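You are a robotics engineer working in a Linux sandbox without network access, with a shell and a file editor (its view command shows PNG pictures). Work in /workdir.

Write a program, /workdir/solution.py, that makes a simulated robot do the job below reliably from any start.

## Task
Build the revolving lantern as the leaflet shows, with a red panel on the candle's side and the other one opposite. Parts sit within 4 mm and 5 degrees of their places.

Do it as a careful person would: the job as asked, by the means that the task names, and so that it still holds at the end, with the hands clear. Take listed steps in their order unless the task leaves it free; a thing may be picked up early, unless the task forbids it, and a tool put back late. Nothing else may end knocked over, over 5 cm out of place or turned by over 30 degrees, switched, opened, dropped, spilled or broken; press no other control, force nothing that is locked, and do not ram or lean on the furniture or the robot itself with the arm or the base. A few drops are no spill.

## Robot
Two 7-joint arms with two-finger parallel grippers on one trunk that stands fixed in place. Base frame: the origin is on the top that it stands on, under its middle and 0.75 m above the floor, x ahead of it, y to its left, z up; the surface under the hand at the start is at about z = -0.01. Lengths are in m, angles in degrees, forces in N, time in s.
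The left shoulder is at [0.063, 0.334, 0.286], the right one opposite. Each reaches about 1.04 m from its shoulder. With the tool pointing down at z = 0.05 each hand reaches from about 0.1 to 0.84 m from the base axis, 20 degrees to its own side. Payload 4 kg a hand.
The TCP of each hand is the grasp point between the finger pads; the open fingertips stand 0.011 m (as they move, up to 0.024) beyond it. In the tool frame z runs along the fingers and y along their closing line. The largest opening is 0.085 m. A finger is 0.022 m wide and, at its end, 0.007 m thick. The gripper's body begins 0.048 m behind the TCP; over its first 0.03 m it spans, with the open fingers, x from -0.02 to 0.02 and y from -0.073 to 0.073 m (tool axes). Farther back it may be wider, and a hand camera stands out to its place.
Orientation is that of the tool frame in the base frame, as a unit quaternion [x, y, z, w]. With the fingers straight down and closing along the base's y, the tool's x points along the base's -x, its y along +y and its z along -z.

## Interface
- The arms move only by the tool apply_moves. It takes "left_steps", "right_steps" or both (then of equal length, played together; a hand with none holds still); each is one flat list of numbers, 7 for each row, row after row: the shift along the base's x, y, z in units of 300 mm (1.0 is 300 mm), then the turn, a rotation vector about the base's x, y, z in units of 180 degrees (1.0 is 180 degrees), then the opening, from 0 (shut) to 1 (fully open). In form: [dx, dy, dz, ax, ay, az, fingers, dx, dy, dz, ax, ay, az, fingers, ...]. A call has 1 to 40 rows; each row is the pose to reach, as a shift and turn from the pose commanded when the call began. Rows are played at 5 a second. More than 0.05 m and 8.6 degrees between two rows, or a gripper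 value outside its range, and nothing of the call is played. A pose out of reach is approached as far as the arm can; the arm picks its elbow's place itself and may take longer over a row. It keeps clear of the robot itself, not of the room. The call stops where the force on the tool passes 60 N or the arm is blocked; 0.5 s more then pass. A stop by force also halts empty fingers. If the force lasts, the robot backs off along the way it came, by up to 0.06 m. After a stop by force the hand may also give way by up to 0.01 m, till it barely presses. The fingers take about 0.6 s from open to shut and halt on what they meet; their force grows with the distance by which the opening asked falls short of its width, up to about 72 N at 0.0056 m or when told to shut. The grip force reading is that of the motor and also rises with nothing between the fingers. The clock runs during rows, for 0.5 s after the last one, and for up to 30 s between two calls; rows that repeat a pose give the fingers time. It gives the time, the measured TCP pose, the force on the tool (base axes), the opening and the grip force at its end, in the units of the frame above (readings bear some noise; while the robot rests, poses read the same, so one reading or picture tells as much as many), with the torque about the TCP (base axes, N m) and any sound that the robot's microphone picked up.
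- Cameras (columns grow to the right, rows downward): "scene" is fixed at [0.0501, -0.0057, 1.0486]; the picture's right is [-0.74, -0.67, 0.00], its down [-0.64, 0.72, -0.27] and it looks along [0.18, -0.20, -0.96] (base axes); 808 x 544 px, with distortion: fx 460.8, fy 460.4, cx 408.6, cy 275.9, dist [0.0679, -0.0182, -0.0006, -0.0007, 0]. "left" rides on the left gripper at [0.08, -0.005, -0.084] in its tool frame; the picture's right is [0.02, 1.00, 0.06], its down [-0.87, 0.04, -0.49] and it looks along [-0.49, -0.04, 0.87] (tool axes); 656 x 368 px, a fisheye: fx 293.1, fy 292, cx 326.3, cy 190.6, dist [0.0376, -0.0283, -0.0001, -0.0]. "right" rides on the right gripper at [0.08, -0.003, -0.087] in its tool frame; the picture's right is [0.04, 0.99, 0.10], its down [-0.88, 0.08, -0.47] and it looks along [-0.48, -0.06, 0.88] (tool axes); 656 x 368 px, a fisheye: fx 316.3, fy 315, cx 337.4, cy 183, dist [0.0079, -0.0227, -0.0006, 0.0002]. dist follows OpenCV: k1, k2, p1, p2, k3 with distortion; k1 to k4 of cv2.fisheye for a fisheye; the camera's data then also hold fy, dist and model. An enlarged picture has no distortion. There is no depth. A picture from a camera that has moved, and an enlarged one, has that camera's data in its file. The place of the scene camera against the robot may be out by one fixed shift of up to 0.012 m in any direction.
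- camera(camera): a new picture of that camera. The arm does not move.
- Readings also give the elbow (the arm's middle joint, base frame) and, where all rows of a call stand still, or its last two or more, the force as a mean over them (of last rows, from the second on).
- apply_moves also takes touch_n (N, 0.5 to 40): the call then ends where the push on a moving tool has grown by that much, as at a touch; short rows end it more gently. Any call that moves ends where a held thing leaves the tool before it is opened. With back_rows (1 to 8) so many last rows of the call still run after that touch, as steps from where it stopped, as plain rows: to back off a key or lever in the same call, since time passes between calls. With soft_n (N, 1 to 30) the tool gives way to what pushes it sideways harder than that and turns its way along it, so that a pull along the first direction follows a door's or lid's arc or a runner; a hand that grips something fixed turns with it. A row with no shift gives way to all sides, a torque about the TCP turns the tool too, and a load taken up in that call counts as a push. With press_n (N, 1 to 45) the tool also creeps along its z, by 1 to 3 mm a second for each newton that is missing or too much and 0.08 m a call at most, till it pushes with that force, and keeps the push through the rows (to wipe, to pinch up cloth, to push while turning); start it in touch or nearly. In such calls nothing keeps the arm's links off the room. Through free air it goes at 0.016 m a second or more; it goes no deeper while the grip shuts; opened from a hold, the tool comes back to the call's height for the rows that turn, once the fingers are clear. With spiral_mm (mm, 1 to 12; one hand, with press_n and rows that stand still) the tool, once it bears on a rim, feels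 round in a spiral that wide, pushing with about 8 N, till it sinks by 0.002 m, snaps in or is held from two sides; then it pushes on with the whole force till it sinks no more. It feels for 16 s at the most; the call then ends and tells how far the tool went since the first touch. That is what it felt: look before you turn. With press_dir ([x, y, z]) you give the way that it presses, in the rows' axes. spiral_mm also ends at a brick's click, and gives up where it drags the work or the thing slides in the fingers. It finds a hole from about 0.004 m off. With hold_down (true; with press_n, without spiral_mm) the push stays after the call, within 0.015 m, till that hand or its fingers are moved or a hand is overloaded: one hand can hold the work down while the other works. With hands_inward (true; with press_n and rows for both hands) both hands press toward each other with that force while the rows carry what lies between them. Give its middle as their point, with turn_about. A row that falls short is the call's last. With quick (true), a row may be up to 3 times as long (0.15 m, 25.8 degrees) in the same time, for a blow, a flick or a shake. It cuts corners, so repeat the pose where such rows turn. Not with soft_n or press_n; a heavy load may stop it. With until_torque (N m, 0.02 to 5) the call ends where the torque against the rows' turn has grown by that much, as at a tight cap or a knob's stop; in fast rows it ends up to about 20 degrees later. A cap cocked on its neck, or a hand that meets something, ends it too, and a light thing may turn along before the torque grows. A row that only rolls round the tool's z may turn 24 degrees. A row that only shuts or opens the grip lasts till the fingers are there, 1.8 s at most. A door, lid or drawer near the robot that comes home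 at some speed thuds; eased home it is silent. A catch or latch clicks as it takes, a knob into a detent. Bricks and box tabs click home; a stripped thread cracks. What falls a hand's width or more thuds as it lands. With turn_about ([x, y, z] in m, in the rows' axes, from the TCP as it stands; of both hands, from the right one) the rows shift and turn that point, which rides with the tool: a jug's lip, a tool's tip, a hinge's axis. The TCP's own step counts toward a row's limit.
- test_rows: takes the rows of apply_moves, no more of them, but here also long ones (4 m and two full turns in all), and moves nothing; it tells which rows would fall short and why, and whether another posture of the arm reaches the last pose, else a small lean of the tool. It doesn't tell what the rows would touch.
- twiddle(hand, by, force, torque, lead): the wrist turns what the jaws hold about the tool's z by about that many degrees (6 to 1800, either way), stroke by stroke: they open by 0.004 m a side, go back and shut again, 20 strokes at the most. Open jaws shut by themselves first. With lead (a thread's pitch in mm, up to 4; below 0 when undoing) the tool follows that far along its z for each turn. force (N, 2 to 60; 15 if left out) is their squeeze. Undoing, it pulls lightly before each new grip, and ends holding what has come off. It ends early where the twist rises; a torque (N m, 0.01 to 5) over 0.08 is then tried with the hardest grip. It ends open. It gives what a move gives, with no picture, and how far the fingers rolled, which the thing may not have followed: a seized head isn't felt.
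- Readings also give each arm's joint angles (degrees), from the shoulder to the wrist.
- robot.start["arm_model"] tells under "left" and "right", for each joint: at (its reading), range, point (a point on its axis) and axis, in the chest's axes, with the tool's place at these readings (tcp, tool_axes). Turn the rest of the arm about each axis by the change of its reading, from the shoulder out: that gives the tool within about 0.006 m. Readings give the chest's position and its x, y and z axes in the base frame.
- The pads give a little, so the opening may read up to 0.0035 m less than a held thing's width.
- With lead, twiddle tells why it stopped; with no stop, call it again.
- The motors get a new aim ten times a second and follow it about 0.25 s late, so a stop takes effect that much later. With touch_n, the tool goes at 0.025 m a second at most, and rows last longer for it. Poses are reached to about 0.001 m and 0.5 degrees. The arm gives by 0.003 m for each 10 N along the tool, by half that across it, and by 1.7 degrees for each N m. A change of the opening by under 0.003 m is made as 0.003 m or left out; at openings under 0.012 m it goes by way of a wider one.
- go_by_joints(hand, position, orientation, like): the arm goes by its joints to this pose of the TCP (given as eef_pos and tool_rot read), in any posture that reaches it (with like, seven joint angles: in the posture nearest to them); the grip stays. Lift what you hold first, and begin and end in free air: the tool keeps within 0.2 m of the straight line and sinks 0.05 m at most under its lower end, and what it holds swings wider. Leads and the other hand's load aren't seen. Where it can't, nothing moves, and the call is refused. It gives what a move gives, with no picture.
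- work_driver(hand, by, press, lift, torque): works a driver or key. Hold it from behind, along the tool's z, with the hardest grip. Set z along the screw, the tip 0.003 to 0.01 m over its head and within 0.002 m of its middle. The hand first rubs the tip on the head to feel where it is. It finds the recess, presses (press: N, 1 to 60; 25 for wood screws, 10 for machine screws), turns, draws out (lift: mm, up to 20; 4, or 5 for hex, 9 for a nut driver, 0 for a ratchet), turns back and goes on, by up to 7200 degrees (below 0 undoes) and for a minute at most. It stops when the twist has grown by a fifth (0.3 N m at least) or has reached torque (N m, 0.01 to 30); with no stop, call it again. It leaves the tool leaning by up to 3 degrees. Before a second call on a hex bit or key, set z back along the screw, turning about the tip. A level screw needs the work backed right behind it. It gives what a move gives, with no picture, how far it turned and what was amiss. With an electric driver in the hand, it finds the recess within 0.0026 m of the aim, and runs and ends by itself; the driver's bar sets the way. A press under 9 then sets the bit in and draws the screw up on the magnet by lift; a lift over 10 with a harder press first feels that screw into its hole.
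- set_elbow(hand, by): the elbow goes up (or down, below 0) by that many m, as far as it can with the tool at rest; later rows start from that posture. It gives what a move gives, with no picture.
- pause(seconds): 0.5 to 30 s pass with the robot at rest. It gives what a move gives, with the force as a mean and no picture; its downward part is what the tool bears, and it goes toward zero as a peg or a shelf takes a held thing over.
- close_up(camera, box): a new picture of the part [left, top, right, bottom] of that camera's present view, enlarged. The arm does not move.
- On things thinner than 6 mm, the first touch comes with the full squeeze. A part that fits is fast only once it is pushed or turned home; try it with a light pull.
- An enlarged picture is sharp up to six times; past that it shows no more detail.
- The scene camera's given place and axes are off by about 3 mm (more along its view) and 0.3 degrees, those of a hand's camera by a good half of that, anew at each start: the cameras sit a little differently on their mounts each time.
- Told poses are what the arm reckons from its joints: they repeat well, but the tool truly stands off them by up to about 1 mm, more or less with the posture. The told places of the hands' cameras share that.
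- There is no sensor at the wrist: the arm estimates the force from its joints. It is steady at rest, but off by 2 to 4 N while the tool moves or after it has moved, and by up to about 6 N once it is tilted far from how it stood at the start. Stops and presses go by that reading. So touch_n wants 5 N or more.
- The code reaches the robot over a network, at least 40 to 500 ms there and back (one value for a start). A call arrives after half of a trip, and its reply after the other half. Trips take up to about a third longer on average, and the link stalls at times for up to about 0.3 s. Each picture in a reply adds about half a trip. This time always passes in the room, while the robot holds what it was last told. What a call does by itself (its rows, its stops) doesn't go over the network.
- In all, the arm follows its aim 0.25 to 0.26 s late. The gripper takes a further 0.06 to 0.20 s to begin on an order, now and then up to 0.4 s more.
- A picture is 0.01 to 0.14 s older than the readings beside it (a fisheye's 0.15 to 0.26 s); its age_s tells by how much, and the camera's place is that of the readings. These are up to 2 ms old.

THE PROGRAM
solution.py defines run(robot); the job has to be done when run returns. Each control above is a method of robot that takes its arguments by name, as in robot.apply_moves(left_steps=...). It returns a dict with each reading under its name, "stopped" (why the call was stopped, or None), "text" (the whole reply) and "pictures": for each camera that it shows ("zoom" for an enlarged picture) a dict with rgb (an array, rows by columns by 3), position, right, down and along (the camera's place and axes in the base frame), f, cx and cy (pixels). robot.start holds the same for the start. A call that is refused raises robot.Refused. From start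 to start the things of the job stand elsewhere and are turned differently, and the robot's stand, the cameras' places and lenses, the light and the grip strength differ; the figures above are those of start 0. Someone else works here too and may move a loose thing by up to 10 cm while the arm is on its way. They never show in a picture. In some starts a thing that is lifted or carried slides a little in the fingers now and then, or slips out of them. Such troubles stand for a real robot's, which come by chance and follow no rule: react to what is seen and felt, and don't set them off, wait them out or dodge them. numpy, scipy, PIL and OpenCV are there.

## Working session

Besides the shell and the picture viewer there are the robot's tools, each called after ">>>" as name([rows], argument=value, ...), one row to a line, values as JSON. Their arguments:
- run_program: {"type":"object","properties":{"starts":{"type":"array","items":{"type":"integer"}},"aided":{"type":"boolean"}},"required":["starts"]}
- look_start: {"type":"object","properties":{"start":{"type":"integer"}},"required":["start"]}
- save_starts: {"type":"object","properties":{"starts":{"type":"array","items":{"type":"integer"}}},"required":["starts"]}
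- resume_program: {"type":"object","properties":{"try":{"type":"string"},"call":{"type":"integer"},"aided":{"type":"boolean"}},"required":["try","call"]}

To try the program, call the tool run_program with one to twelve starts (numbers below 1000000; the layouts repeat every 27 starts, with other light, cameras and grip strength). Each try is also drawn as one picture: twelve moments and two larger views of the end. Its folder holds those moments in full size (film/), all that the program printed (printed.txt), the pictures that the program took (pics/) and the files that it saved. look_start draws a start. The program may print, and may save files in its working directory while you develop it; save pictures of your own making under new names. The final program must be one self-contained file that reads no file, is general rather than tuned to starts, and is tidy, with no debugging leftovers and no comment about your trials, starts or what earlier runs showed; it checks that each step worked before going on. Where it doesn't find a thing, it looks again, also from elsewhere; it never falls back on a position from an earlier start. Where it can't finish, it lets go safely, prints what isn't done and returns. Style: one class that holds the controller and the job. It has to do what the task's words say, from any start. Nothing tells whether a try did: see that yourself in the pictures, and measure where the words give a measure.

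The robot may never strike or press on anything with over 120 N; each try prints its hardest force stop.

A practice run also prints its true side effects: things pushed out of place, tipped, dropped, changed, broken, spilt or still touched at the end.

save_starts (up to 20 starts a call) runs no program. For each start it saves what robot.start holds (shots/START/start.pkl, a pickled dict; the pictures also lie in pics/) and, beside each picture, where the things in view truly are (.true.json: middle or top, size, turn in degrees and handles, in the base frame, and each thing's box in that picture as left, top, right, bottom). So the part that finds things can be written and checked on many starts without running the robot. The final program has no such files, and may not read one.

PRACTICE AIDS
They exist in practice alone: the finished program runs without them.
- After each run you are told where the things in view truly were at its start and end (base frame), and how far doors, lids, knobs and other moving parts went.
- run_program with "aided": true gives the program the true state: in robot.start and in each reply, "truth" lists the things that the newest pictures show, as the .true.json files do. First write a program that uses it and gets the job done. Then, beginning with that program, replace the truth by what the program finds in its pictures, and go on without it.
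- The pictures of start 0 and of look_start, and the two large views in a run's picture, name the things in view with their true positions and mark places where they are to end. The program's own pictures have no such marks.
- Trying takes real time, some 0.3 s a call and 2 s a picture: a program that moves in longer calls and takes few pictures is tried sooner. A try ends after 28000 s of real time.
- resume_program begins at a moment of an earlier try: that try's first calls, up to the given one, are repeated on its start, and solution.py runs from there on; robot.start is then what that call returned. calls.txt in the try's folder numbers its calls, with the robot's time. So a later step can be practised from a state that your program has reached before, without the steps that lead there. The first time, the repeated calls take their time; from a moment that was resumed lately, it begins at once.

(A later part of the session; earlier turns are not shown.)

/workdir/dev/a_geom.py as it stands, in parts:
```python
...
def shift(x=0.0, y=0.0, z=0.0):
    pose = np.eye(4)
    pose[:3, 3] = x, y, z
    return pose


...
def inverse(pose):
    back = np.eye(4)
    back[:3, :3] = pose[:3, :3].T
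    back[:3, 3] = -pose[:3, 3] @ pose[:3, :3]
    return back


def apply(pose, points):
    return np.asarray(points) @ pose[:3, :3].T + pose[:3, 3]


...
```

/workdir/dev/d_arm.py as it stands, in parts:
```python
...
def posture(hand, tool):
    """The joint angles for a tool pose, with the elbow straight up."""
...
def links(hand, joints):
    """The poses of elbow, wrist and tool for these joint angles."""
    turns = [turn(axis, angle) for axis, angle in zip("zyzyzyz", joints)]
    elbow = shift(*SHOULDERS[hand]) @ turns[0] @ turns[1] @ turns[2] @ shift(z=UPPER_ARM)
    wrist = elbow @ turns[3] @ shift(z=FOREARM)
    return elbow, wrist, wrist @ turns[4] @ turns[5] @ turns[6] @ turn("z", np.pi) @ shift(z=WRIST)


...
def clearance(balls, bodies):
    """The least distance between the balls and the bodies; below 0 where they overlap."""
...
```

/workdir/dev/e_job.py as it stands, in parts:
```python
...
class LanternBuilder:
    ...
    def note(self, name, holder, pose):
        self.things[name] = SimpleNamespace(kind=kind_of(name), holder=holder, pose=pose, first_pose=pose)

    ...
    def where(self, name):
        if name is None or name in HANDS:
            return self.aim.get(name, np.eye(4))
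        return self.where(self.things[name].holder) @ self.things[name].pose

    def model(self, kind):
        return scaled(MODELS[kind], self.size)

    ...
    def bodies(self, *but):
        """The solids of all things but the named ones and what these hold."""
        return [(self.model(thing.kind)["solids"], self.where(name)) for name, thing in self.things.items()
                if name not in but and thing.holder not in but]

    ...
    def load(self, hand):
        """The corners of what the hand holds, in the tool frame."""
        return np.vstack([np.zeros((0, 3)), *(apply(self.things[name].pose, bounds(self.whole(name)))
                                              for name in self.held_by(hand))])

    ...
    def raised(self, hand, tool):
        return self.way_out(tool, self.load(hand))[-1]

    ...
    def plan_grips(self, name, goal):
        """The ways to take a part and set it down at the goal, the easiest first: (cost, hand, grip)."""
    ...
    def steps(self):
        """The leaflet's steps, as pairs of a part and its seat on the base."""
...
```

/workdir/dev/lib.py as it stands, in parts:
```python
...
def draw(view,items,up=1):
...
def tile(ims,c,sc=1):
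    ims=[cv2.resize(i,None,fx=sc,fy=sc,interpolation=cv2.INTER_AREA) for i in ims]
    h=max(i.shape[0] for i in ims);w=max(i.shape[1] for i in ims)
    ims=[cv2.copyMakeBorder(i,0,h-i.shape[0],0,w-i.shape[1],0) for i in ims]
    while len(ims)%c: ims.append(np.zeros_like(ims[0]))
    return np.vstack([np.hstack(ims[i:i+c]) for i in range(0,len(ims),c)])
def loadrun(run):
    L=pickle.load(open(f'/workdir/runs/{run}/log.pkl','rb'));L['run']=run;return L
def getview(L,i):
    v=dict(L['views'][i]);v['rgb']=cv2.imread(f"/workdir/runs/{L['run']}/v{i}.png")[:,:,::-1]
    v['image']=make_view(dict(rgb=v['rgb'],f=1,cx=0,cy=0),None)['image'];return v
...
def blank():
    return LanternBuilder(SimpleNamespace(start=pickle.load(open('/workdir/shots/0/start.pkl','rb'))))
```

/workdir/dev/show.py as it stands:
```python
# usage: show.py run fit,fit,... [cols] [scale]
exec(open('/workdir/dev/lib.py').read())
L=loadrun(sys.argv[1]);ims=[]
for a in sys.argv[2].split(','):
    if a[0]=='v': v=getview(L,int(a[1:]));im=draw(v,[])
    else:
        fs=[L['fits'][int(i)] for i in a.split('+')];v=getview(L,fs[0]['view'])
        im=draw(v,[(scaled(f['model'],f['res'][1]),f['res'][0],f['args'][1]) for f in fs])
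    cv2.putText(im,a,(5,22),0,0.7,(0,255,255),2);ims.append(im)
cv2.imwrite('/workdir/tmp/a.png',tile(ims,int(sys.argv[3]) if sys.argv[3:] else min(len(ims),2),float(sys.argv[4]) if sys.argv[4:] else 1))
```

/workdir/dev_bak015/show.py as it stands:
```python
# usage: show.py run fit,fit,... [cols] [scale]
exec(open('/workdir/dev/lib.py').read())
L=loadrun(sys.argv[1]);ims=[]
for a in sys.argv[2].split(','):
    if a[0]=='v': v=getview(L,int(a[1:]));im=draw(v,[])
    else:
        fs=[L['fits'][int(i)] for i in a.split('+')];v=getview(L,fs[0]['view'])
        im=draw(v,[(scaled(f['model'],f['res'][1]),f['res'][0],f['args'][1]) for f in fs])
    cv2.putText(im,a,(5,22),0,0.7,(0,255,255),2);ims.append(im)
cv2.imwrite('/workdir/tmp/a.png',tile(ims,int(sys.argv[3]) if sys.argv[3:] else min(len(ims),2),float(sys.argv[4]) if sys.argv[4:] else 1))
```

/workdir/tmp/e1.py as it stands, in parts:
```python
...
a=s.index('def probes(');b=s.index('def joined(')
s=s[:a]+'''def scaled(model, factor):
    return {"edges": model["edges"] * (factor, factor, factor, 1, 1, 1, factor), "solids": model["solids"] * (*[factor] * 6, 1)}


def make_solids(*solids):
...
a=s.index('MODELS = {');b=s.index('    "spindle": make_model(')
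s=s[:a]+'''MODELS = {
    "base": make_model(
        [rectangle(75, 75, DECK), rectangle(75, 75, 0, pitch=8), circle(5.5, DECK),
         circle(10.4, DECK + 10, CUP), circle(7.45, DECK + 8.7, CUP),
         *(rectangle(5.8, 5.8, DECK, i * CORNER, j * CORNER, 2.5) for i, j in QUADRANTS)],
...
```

View /workdir/tmp/a.png

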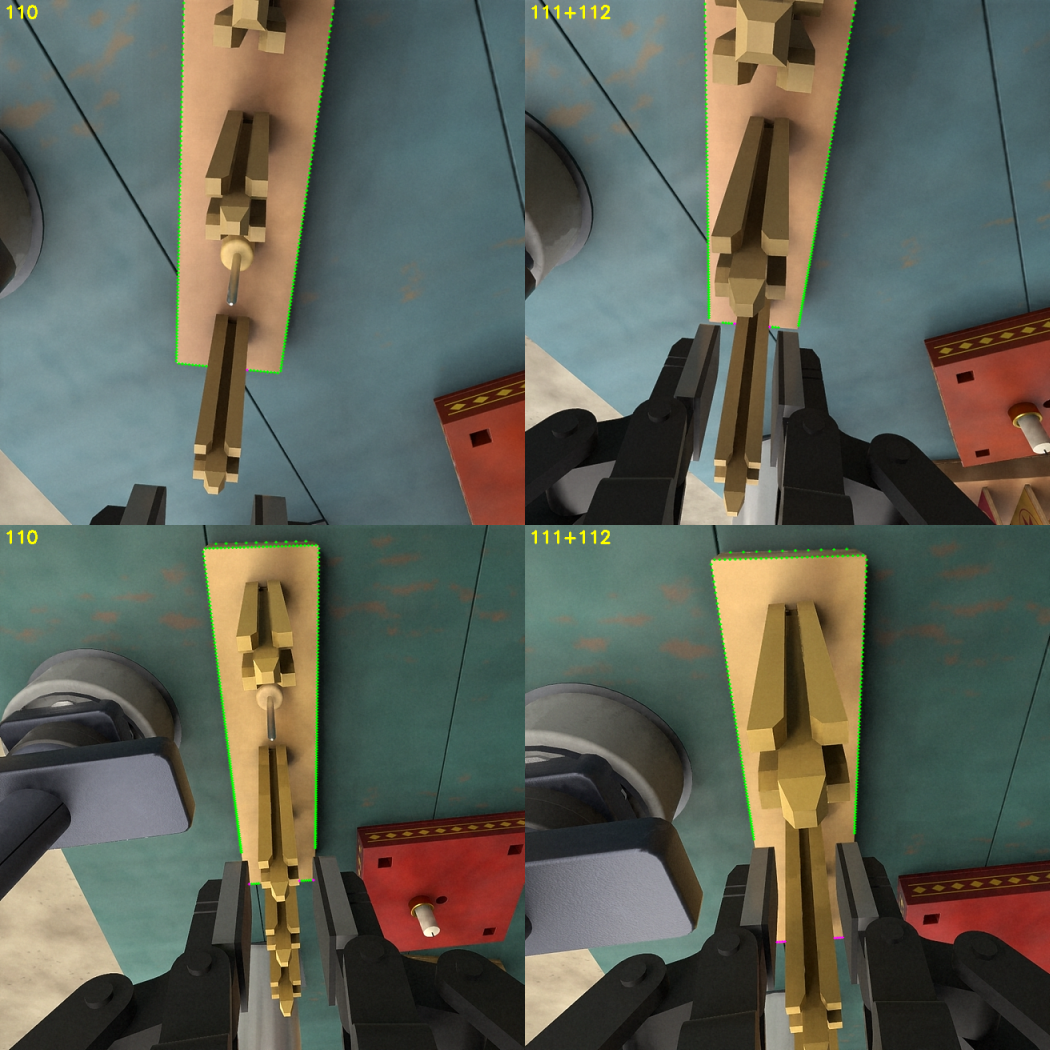

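```bash
cd /workdir && python3 dev/show.py 017_start6 v69,v72,v73 3 0.55 && cp tmp/a.png tmp/b.png && tail -22 runs/017_start13/log.txt | cut -c1-200 | head -14; ls runs/017_start13 | tr '\n' ' '; python3 - <<'E'
exec(open('/workdir/dev/lib.py').read())
L=loadrun('017_start6')
for v in L['views'][66:76]:
    b=[t for t in (v['truth'] or []) if 'base' in t['name']]
    print(v['id'],v['t'],[(t['centre'],t['yaw']) for t in b])
L=loadrun('017_start13');n=len(L['views'])
ims=[draw(getview(L,i),[]) for i in (n-3,n-2,n-1)]
b=cv2.imread('/workdir/tmp/b.png');a=tile(ims,3,0.55)
cv2.imwrite('/workdir/tmp/a.png',np.vstack([b,a]))
E
sed -n '/===== red panel 1/,/===== yellow panel 1/p' runs/017_start6/log.txt | cut -c1-180; sed -n '/===== post 1/,/===== post 2/p' runs/017_start6/log.txt | cut -c1-180
```

```text
    ~~~~~~~~~~~~~^^^^^^^^^^^^
  File "solution.py", line 1278, in f
    try: r=g(self,*a,**k)
           ~^^^^^^^^^^^^^
  File "solution.py", line 1211, in build_in
    self.persist(carry, remedy)
    ~~~~~~~~~~~~^^^^^^^^^^^^^^^
  File "solution.py", line 1173, in persist
    return action()
  File "solution.py", line 1204, in carry
    self.insert(holder if holder in HANDS else self.take(name, self.where("base") @ seat), name, "base", seat)
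                                               ~~~~~~~~~^^^^^^^^^^^^^^^^^^^^^^^^^^^^^^^^^
  File "solution.py", line 1278, in f
    try: r=g(self,*a,**k)
calls.txt film film.png log.pkl log.txt pics printed.txt solution.py state_121.pkl state_153.pkl state_32.pkl state_60.pkl state_94.pkl v0.png v1.png v10.png v11.png v12.png v13.png v14.png v15.png v16.png v17.png v18.png v19.png v2.png v20.png v21.png v22.png v23.png v24.png v25.png v26.png v27.png v28.png v29.png v3.png v30.png v31.png v32.png v33.png v34.png v35.png v36.png v37.png v4.png v5.png v6.png v7.png v8.png v9.png 66 774.0 [([0.332, -0.122, 0.018], 104.0)]
67 789.4 [([0.332, -0.122, 0.018], 104.0)]
68 795.1 [([0.332, -0.122, 0.018], 104.0)]
69 810.8 [([0.332, -0.122, 0.018], 104.0)]
70 822.1 [([0.332, -0.122, 0.018], 104.0)]
71 826.6 [([0.332, -0.122, 0.018], 104.0)]
72 851.9 [([0.372, -0.11, 0.018], 94.0)]
73 859.3 [([0.372, -0.11, 0.018], 94.0)]
74 868.5 [([0.372, -0.11, 0.018], 94.0)]
75 879.2 [([0.372, -0.11, 0.018], 94.0)]
 763.8 ===== red panel 1 call 356 real 873
 763.8   set_fingers left 0.0198 -> None w 0.02 g 0.0 F [0.1, 1.2, 1.2] e [ 0.3 -0.5 -0.2  0.   0.   0. ]
 768.5   swing left <208.2 -306.9 217.3 y-91.7 t36.0> -> None q [70.3, 31.6, -1.4, 92.5, -27.8, 24.3, 42.9]
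 769.6    fit#256 v65 refit panel rack share 0.98 size 1.003 d [-0.5  0.6  0.3] [ 0.   0.  -0.2]
 774.0    fit#257 v66 refit panel rack share 0.98 size 1.003 d [ 0.3 -0.2  0.4] [ 0.  0. -0.]
 775.1    fit#258 v66 fit_seated red panel 1 share 0.93 size 1.003 d [-1.1  0.1  0.3] [0.1 0.6 0. ]
 778.5   feel_down left <188.8 -309.6 116.7 y-91.4 t35.9> -> -0.0009 w 0.02 g 0.1 F [0.4, 0.2, 2.0] e [ 0.1 -0.  -0.9 -0.1  0.   0. ]
 780.4   set_fingers left 0.0000 -> None w 0.0036 g 88.8 F [0.5, -0.1, 2.1] e [ 0.5  0.1  0.2  0.  -0.1 -0. ]
 780.4   grasp left red panel 1 <9.3 0.0 114.3 y180.0 t36.0> -> None 
 782.0   take red panel 1 <388.5 -105.6 27.3 y-76.5 t0.0> -> left 
 788.2   swing left <386.3 -26.5 312.1 y-76.5 t36.0> -> None q [35.7, 7.6, 4.3, 108.8, -38.4, 43.5, 68.8]
 789.4    fit#259 v67 fit_held red panel 1 share 0.76 size 1.005 d [-0.  -0.2  0.1] [-0.  -0.  -0.1]
 789.4    fit#260 v67 fit_held red panel 1 share 0.71 size 1.001 d [-0.  -0.1  1.7] [ 0. -0. -0.]
 789.4    fit#261 v67 fit_held red panel 1 share 0.85 size 0.994 d [ -2.8   3.1 -13.6] [ 1.6  1.4 -0.6]
 789.4    fit#262 v67 refit base share 0.75 size 1.003 d [-0.9  0.5  0.2] [0.1 0.1 0.1]
 795.1    fit#263 v68 fit_held red panel 1 share 0.70 size 1.005 d [0.9 0.1 0.2] [ 0.1 -0.6 -0.3]
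 795.1    fit#264 v68 fit_held red panel 1 share 0.83 size 0.995 d [  0.7   0.3 -13.7] [ 0.1 -0.4  0.1]
 795.1    fit#265 v68 fit_held red panel 1 share 0.85 size 0.995 d [  1.4  -2.1 -12.7] [-1.1 -0.8  0.1]
 795.1    fit#266 v68 refit base share 0.66 size 1.003 d [0.3 0.3 0.2] [-0.1 -0.1  0.2]
 806.9   feel_down left <386.1 -95.7 154.6 y-75.9 t36.0> 0.0025 -> -0.0003 w 0.0036 g 87.9 F [0.8, 0.6, 2.8] e [-0.2 -0.3 -0.3 -0.  -0.  -0. ]
 808.3   set_fingers left 0.0198 -> None w 0.02 g 0.0 F [0.8, 0.6, 2.8] e [-0.2 -0.3 -0.4 -0.  -0.  -0. ]
 810.8    fit#267 v69 refit base share 0.61 size 1.004 d [-0.  -0.3  0.3] [ 0.1  0.  -0.3]
 810.8    fit#268 v69 fit_seated red panel 1 share 1.00 size 0.999 d [-0.5 -0.1 -0.1] [-0.   0.1  0.1]
 810.8   insert left red panel 1 base <59.0 0.0 29.5 y-90.0 t0.0> -> None 
 810.8   build_in red panel 1 <59.0 0.0 29.5 y-90.0 t0.0> -> None 
 810.8 ===== yellow panel 1 call 385 real 938
 254.2 ===== post 1 call 120 real 290
 257.0   set_fingers right 0.0349 -> None w 0.0347 g 0.4 F [0.8, 0.0, -0.8] e [ 0.1 -0.3  0.2 -0.  -0.2  0. ]
 263.8   swing left <280.0 620.0 360.0 y-0.0 t-0.0> -> None q [-50.9, 6.8, 2.5, 89.4, -0.3, 83.6, 53.4]
 270.1   swing right <175.4 224.4 219.8 y109.1 t24.0> -> None q [69.6, 27.1, -1.0, 93.2, -21.0, 42.6, 51.7]
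 271.2    fit#142 v26 refit post rack share 0.99 size 0.999 d [-0.1  0.7 -0.1] [-0.  -0.   0.1]
 274.4    fit#143 v27 refit post rack share 0.97 size 0.999 d [-0.3 -0.2 -0.1] [-0. -0. -0.]
 275.7    fit#144 v27 fit_seated post 1 share 0.78 size 1.001 d [ 0.2 -0.1  0.1] [-0.1  0.2 -4.1]
 279.9   feel_down right <175.1 224.9 144.0 y105.0 t24.0> -> 0.0004 w 0.0347 g 0.0 F [-0.8, 0.3, 0.7] e [ 0.1 -0.5  0.4  0.1 -0.3  0. ]
 281.5   set_fingers right 0.0000 -> None w 0.0187 g 92.7 F [-0.7, 0.2, 1.2] e [ 0.1 -0.5  0.4 -0.  -0.2  0. ]
 281.5   grasp right post 1 <-5.9 0.0 116.5 y-0.0 t24.0> -> None 
 284.1    fit#145 v28 rack_follows  share 0.78 size 1.000 d [-3.2 -0.8  0.6] [ 0.1 -0.4 -1.9]
 284.1    fit#146 v28 rack_follows  share 0.96 size 1.000 d [-4.  -1.1 -1.5] [-0.2 -0.5 -2.7]
 284.1    fit#147 v28 rack_follows  share 0.95 size 1.000 d [-2.9 -0.7 -1. ] [-0.3 -0.4 -2. ]
 284.1    fit#148 v28 rack_follows  share 0.89 size 1.000 d [-3.6 -1.  -1.6] [-0.4 -0.5 -2.5]
 284.1    fit#149 v28 rack_follows  share 0.97 size 1.000 d [-2.8 -0.6 -0.8] [-0.3 -0.3 -2. ]
 284.1    fit#150 v28 rack_follows  share 0.99 size 1.000 d [-3.2 -0.9 -1.7] [-0.4 -0.5 -2.3]
 286.2   feel_down right <175.1 224.9 144.0 y105.0 t24.0> 0.0020 -> 0.0006 w 0.0187 g 94.0 F [-0.6, -0.9, 0.5] e [-0.   0.1  0.6  0.   0.   0. ]
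 286.2   rack_follows right <105.2 0.0 29.5 y0.0 t0.0> -> True 
 287.6   set_fingers right 0.0349 -> None w 0.0347 g 0.1 F [0.2, -0.4, 0.1] e [-0.   0.2  0.1 -0.1  0.1 -0. ]
 287.6  ! take the two hands find no room at the post rack
 287.6   set_fingers right 0.0349 -> None w 0.0347 g 0.1 F [0.2, -0.4, 0.1] e [-0.   0.2  0.1 -0.1  0.1 -0. ]
 292.4   swing right <175.0 224.9 219.8 y109.1 t24.0> -> None q [69.1, 27.2, -1.5, 93.0, -21.0, 42.8, 51.9]
 293.5    fit#151 v29 refit post rack share 0.98 size 0.999 d [-4.  -0.3 -0.1] [-0.  -0.  -2.1]
 296.8    fit#152 v30 refit post rack share 0.98 size 0.999 d [ 0.   0.2 -0.1] [-0. -0.  0.]
 298.0    fit#153 v30 fit_seated post 1 share 0.90 size 1.002 d [ 0.  -0.2  0.2] [-0.1  0.1 -1.9]
 302.4   feel_down right <174.7 225.7 144.0 y105.0 t24.0> -> 0.0003 w 0.0347 g 0.1 F [-1.6, 0.3, -1.1] e [-0.4  0.1  0.3  0.  -0.   0.3]
 304.0   set_fingers right 0.0000 -> None w 0.0187 g 92.9 F [-1.6, 0.3, -1.2] e [-0.4  0.1  0.2  0.  -0.   0.3]
 304.0   grasp right post 1 <-5.9 0.0 116.5 y-0.0 t24.0> -> None 
 306.5    fit#154 v31 rack_follows  share 0.99 size 1.000 d [ 0.3 -0.4 -0.3] [-0.4 -0.1 -0.1]
 306.5    fit#155 v31 rack_follows  share 0.80 size 1.000 d [-1.3 -0.8 -0.1] [-0.3 -0.3 -0.1]
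 306.5    fit#156 v31 rack_follows  share 0.74 size 1.000 d [ 1.  -0.8 -4. ] [-2.  -0.4  0.2]
 306.5    fit#157 v31 rack_follows  share 0.78 size 1.000 d [-0.5 -1.3 -1.9] [-1.7 -0.6 -0.1]
 306.5    fit#158 v31 rack_follows  share 0.79 size 1.000 d [ 1.5  0.3 -0.2] [-0.1  0.1  0.1]
 306.5    fit#159 v31 rack_follows  share 0.98 size 1.000 d [ 0.5 -1.8 -5. ] [-2.8 -0.7 -0.1]
 306.5   rack_follows right <105.2 0.0 29.5 y0.0 t0.0> -> False 
 308.4   take post 1 <287.6 -191.3 27.3 y13.4 t0.0> -> right 
 315.7   swing right <254.5 25.9 395.4 y16.1 t2.1> -> None q [62.2, 11.3, -0.1, 77.5, 1.6, 89.5, -46.4]
 320.8   swing right <286.2 -185.5 337.5 y-76.6 t24.0> -> None q [59.5, 3.8, 6.7, 102.1, 17.8, 89.9, -131.8]
 321.9    fit#160 v32 fit_held post 1 share 0.40 size 0.998 d [-0.2 -0.1 -0.1] [-0.   0.1 -0.1]
 321.9    fit#161 v32 fit_held post 1 share 0.74 size 0.994 d [ -0.3  -0.1 -20.3] [ 0.   0.2 -0. ]
 321.9    fit#162 v32 fit_held post 1 share 0.74 size 0.994 d [ -0.3  -0.1 -20.3] [ 0.   0.2 -0. ]
 321.9    fit#163 v32 refit base share 0.88 size 1.001 d [ 1.8 -1.9  0.1] [ 0.1 -0.1  0.1]
 328.2    fit#164 v33 fit_held post 1 share 0.43 size 1.008 d [-0.4  0.2  0.4] [-0.1  0.1  0.1]
 328.2    fit#165 v33 fit_held post 1 share 0.77 size 0.994 d [ -0.3  -0.1 -20.3] [0.  0.2 0. ]
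 328.2    fit#166 v33 fit_held post 1 share 0.77 size 0.994 d [ -0.3  -0.  -20.3] [0.  0.2 0. ]
 328.2    fit#167 v33 refit base share 0.97 size 1.001 d [-0.1 -0.2  0.1] [0.1 0.  0. ]
 331.0   STOP apply_moves stopped in row 15 (right hand): the force on the tool changed by as much as was asked; the commanded pose now lies on the row's line, as far along as the 
 331.0   TEXT stopped in row 15 (right hand): the force on the tool changed by as much as was asked; the commanded pose now lies on the row's line, as far along as the tool got
 334.9   feel_down right <288.0 -187.6 163.4 y-76.5 t24.1> 0.0025 -> 0.0035 w 0.0187 g 93.0 F [0.7, -2.6, 1.5] e [ 0.3 -0.2  0.   0.   0.2 -0.1]
 336.2   set_fingers right 0.0349 -> None w 0.0353 g 0.1 F [0.7, -2.3, 1.2] e [ 0.3 -0.2  0.   0.   0.2 -0.1]
 338.8    fit#168 v34 refit base share 0.89 size 1.001 d [-0.3  0.1  0.1] [-0.1  0.  -0. ]
 338.8    fit#169 v34 fit_seated post 1 share 0.94 size 1.004 d [0.  0.3 0.4] [ 0.1 -0.  -0. ]
 338.8   insert right post 1 base <-59.0 -59.0 29.5 y0.0 t0.0> -> None 
 338.8   build_in post 1 <-59.0 -59.0 29.5 y0.0 t0.0> -> None 
 338.8 ===== post 2 call 170 real 382
```

View /workdir/tmp/a.png

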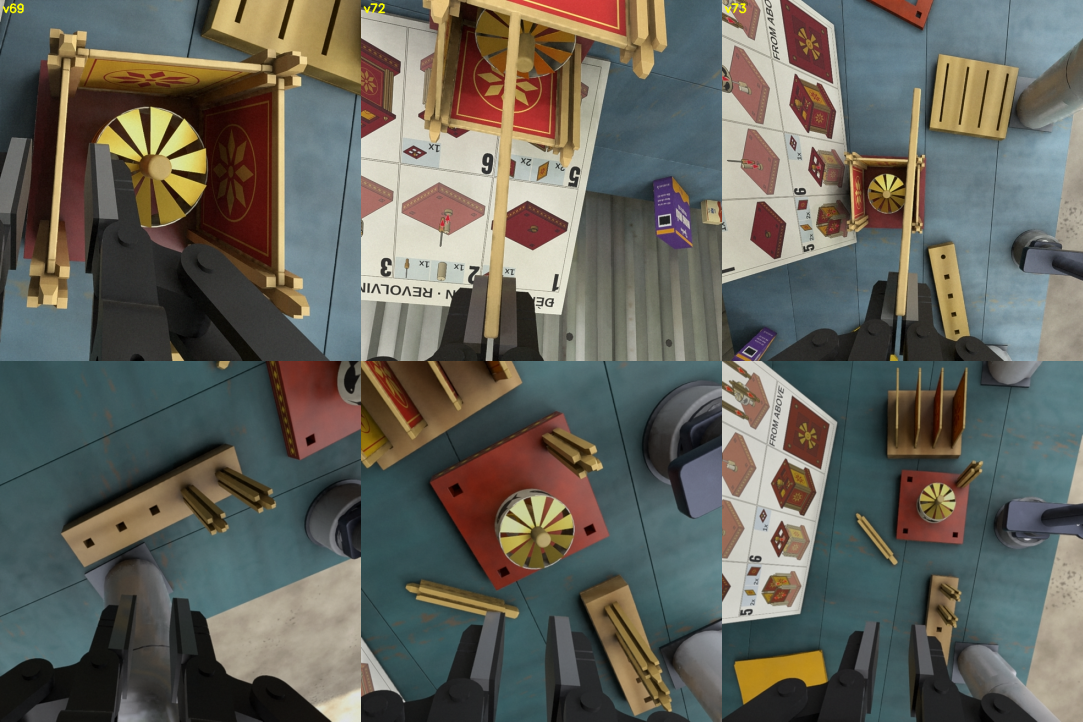

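```bash
cd /workdir && python3 - <<'E'
exec(open('/workdir/dev/lib.py').read())
B=blank();B.__dict__.update(pickle.load(open('runs/017_start6/state_385.pkl','rb')))
name='yellow panel 1';seat=dict(B.steps())[name]
c,h,G=B.plan_grips(name,B.where('base')@seat)[0];B.aim['right']=B.rest['right']
B.aim[h]=shift(z=0.025)@B.where(name)@G;B.note(name,h,inverse(G))
st=B.raised(h,B.aim[h]);end=loadrun('017_start6')['views'][72]['tool']
hw=links(h,(posture(h,st)+posture(h,end))/2)[2];print(st[:3,3],hw[:3,3])
hw[:3,3]=(.2552,-.1826,.2646)
P=apply(inverse(G),B.model('panel')['edges'][:,:3])
for a,b in((st,hw),(hw,end)):
  print([round(1000*clearance(np.c_[apply(links(h,q)[2],P),np.zeros(len(P))],B.bodies(h))) for q in np.linspace(posture(h,a),posture(h,b),12)])
E
for f in runs/0*/log.txt; do grep -B3 -A1 'left the tool' $f | grep -v TEXT | cut -c1-150 | sed "s|^|${f:5:12} |"; done; grep -c ' grasp ' runs/0*/log.txt | awk -F: '{s+=$2} END {print s}'
```

```text
[ 0.195 -0.265  0.311] [ 0.156 -0.182  0.224]
[107, 94, 83, 76, 74, 77, 82, 86, 79, 66, 45, 18]
[18, 8, -1, -7, -6, -1, 4, 12, 21, 32, 43, 57]
015_start9/l  467.6   feel_down right <308.6 -123.2 110.3 y80.8 t-0.1> -> 0.0000 w 0.0199 g 0.1 F [0.7, -0.5, 0.8] e [ 0.3 -0.3  0.   0.3 -0.   0.2]
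015_start9/l  469.0   set_fingers right 0.0000 -> None w 0.0035 g 27.6 F [1.0, -0.4, 0.7] e [ 0.3 -0.4  0.   0.3 -0.   0.2]
015_start9/l  469.0   grasp right red panel 2 <0.0 -0.0 112.7 y-0.0 t-0.0> -> None 
015_start9/l  470.5   STOP apply_moves stopped in row 3 (right hand): the held thing left the tool; the commanded pose is now the measured one
015_start9/l  472.0  ! insert the red panel 2 slipped out of the right hand
016_start2/l  190.8    fit#123 v21 rack_follows  share 0.45 size 1.000 d [-0.1 -1.3 -5.9] [-0.6 -0.3  0.2]
016_start2/l  190.8   rack_follows right <51.9 0.0 29.1 y0.0 t0.0> -> False 
016_start2/l  192.7   take spindle <340.9 -103.5 22.8 y87.8 t0.0> -> right 
016_start2/l  192.7   STOP apply_moves stopped in row 4 (right hand): the held thing left the tool; the commanded pose is now the measured one
016_start2/l  194.2  ! insert the spindle slipped out of the right hand
016_start2/l --
016_start2/l  217.7    fit#134 v25 rack_follows  share 0.44 size 1.000 d [-0.2 -1.2 -7.2] [-0.6  0.4  0.3]
016_start2/l  217.7   rack_follows right <51.9 0.0 29.1 y0.0 t0.0> -> False 
016_start2/l  219.6   take spindle <340.9 -103.5 22.8 y87.8 t0.0> -> right 
016_start2/l  221.7   STOP go_by_joints stopped (right hand): the held thing left the tool; the commanded pose is now the measured one
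016_start2/l  223.8  ! swing the spindle slipped out of the right hand
017_start11/  181.1    fit#117 v17 rack_follows  share 0.94 size 1.000 d [ 0.1  1.1 -8.4] [ 1.6 -0.3  0. ]
017_start11/  181.1    fit#118 v17 rack_follows  share 0.82 size 1.000 d [-0.1  0.1 -9.7] [-2.4  0.5 -0. ]
017_start11/  181.1   rack_follows right <0.0 0.0 28.6 y0.0 t0.0> -> False 
017_start11/  181.1   STOP apply_moves stopped in row 5 (right hand): the held thing left the tool; the commanded pose is now the measured one
017_start11/  183.0  ! take the spindle slipped out of the right hand
017_start13/  420.9    fit#169 v34 rack_follows  share 0.96 size 1.000 d [ 0.8 -1.9 -6.4] [-2.  -0.4 -0.4]
017_start13/  420.9   rack_follows left <48.2 0.0 27.0 y0.0 t0.0> -> False 
017_start13/  423.9   take post 2 <250.9 -75.4 21.7 y-1.0 t0.0> -> left 
017_start13/  427.3   STOP go_by_joints stopped (left hand): the held thing left the tool; the commanded pose is now the measured one
017_start13/  431.4  ! swing the post 2 slipped out of the left hand
196
```

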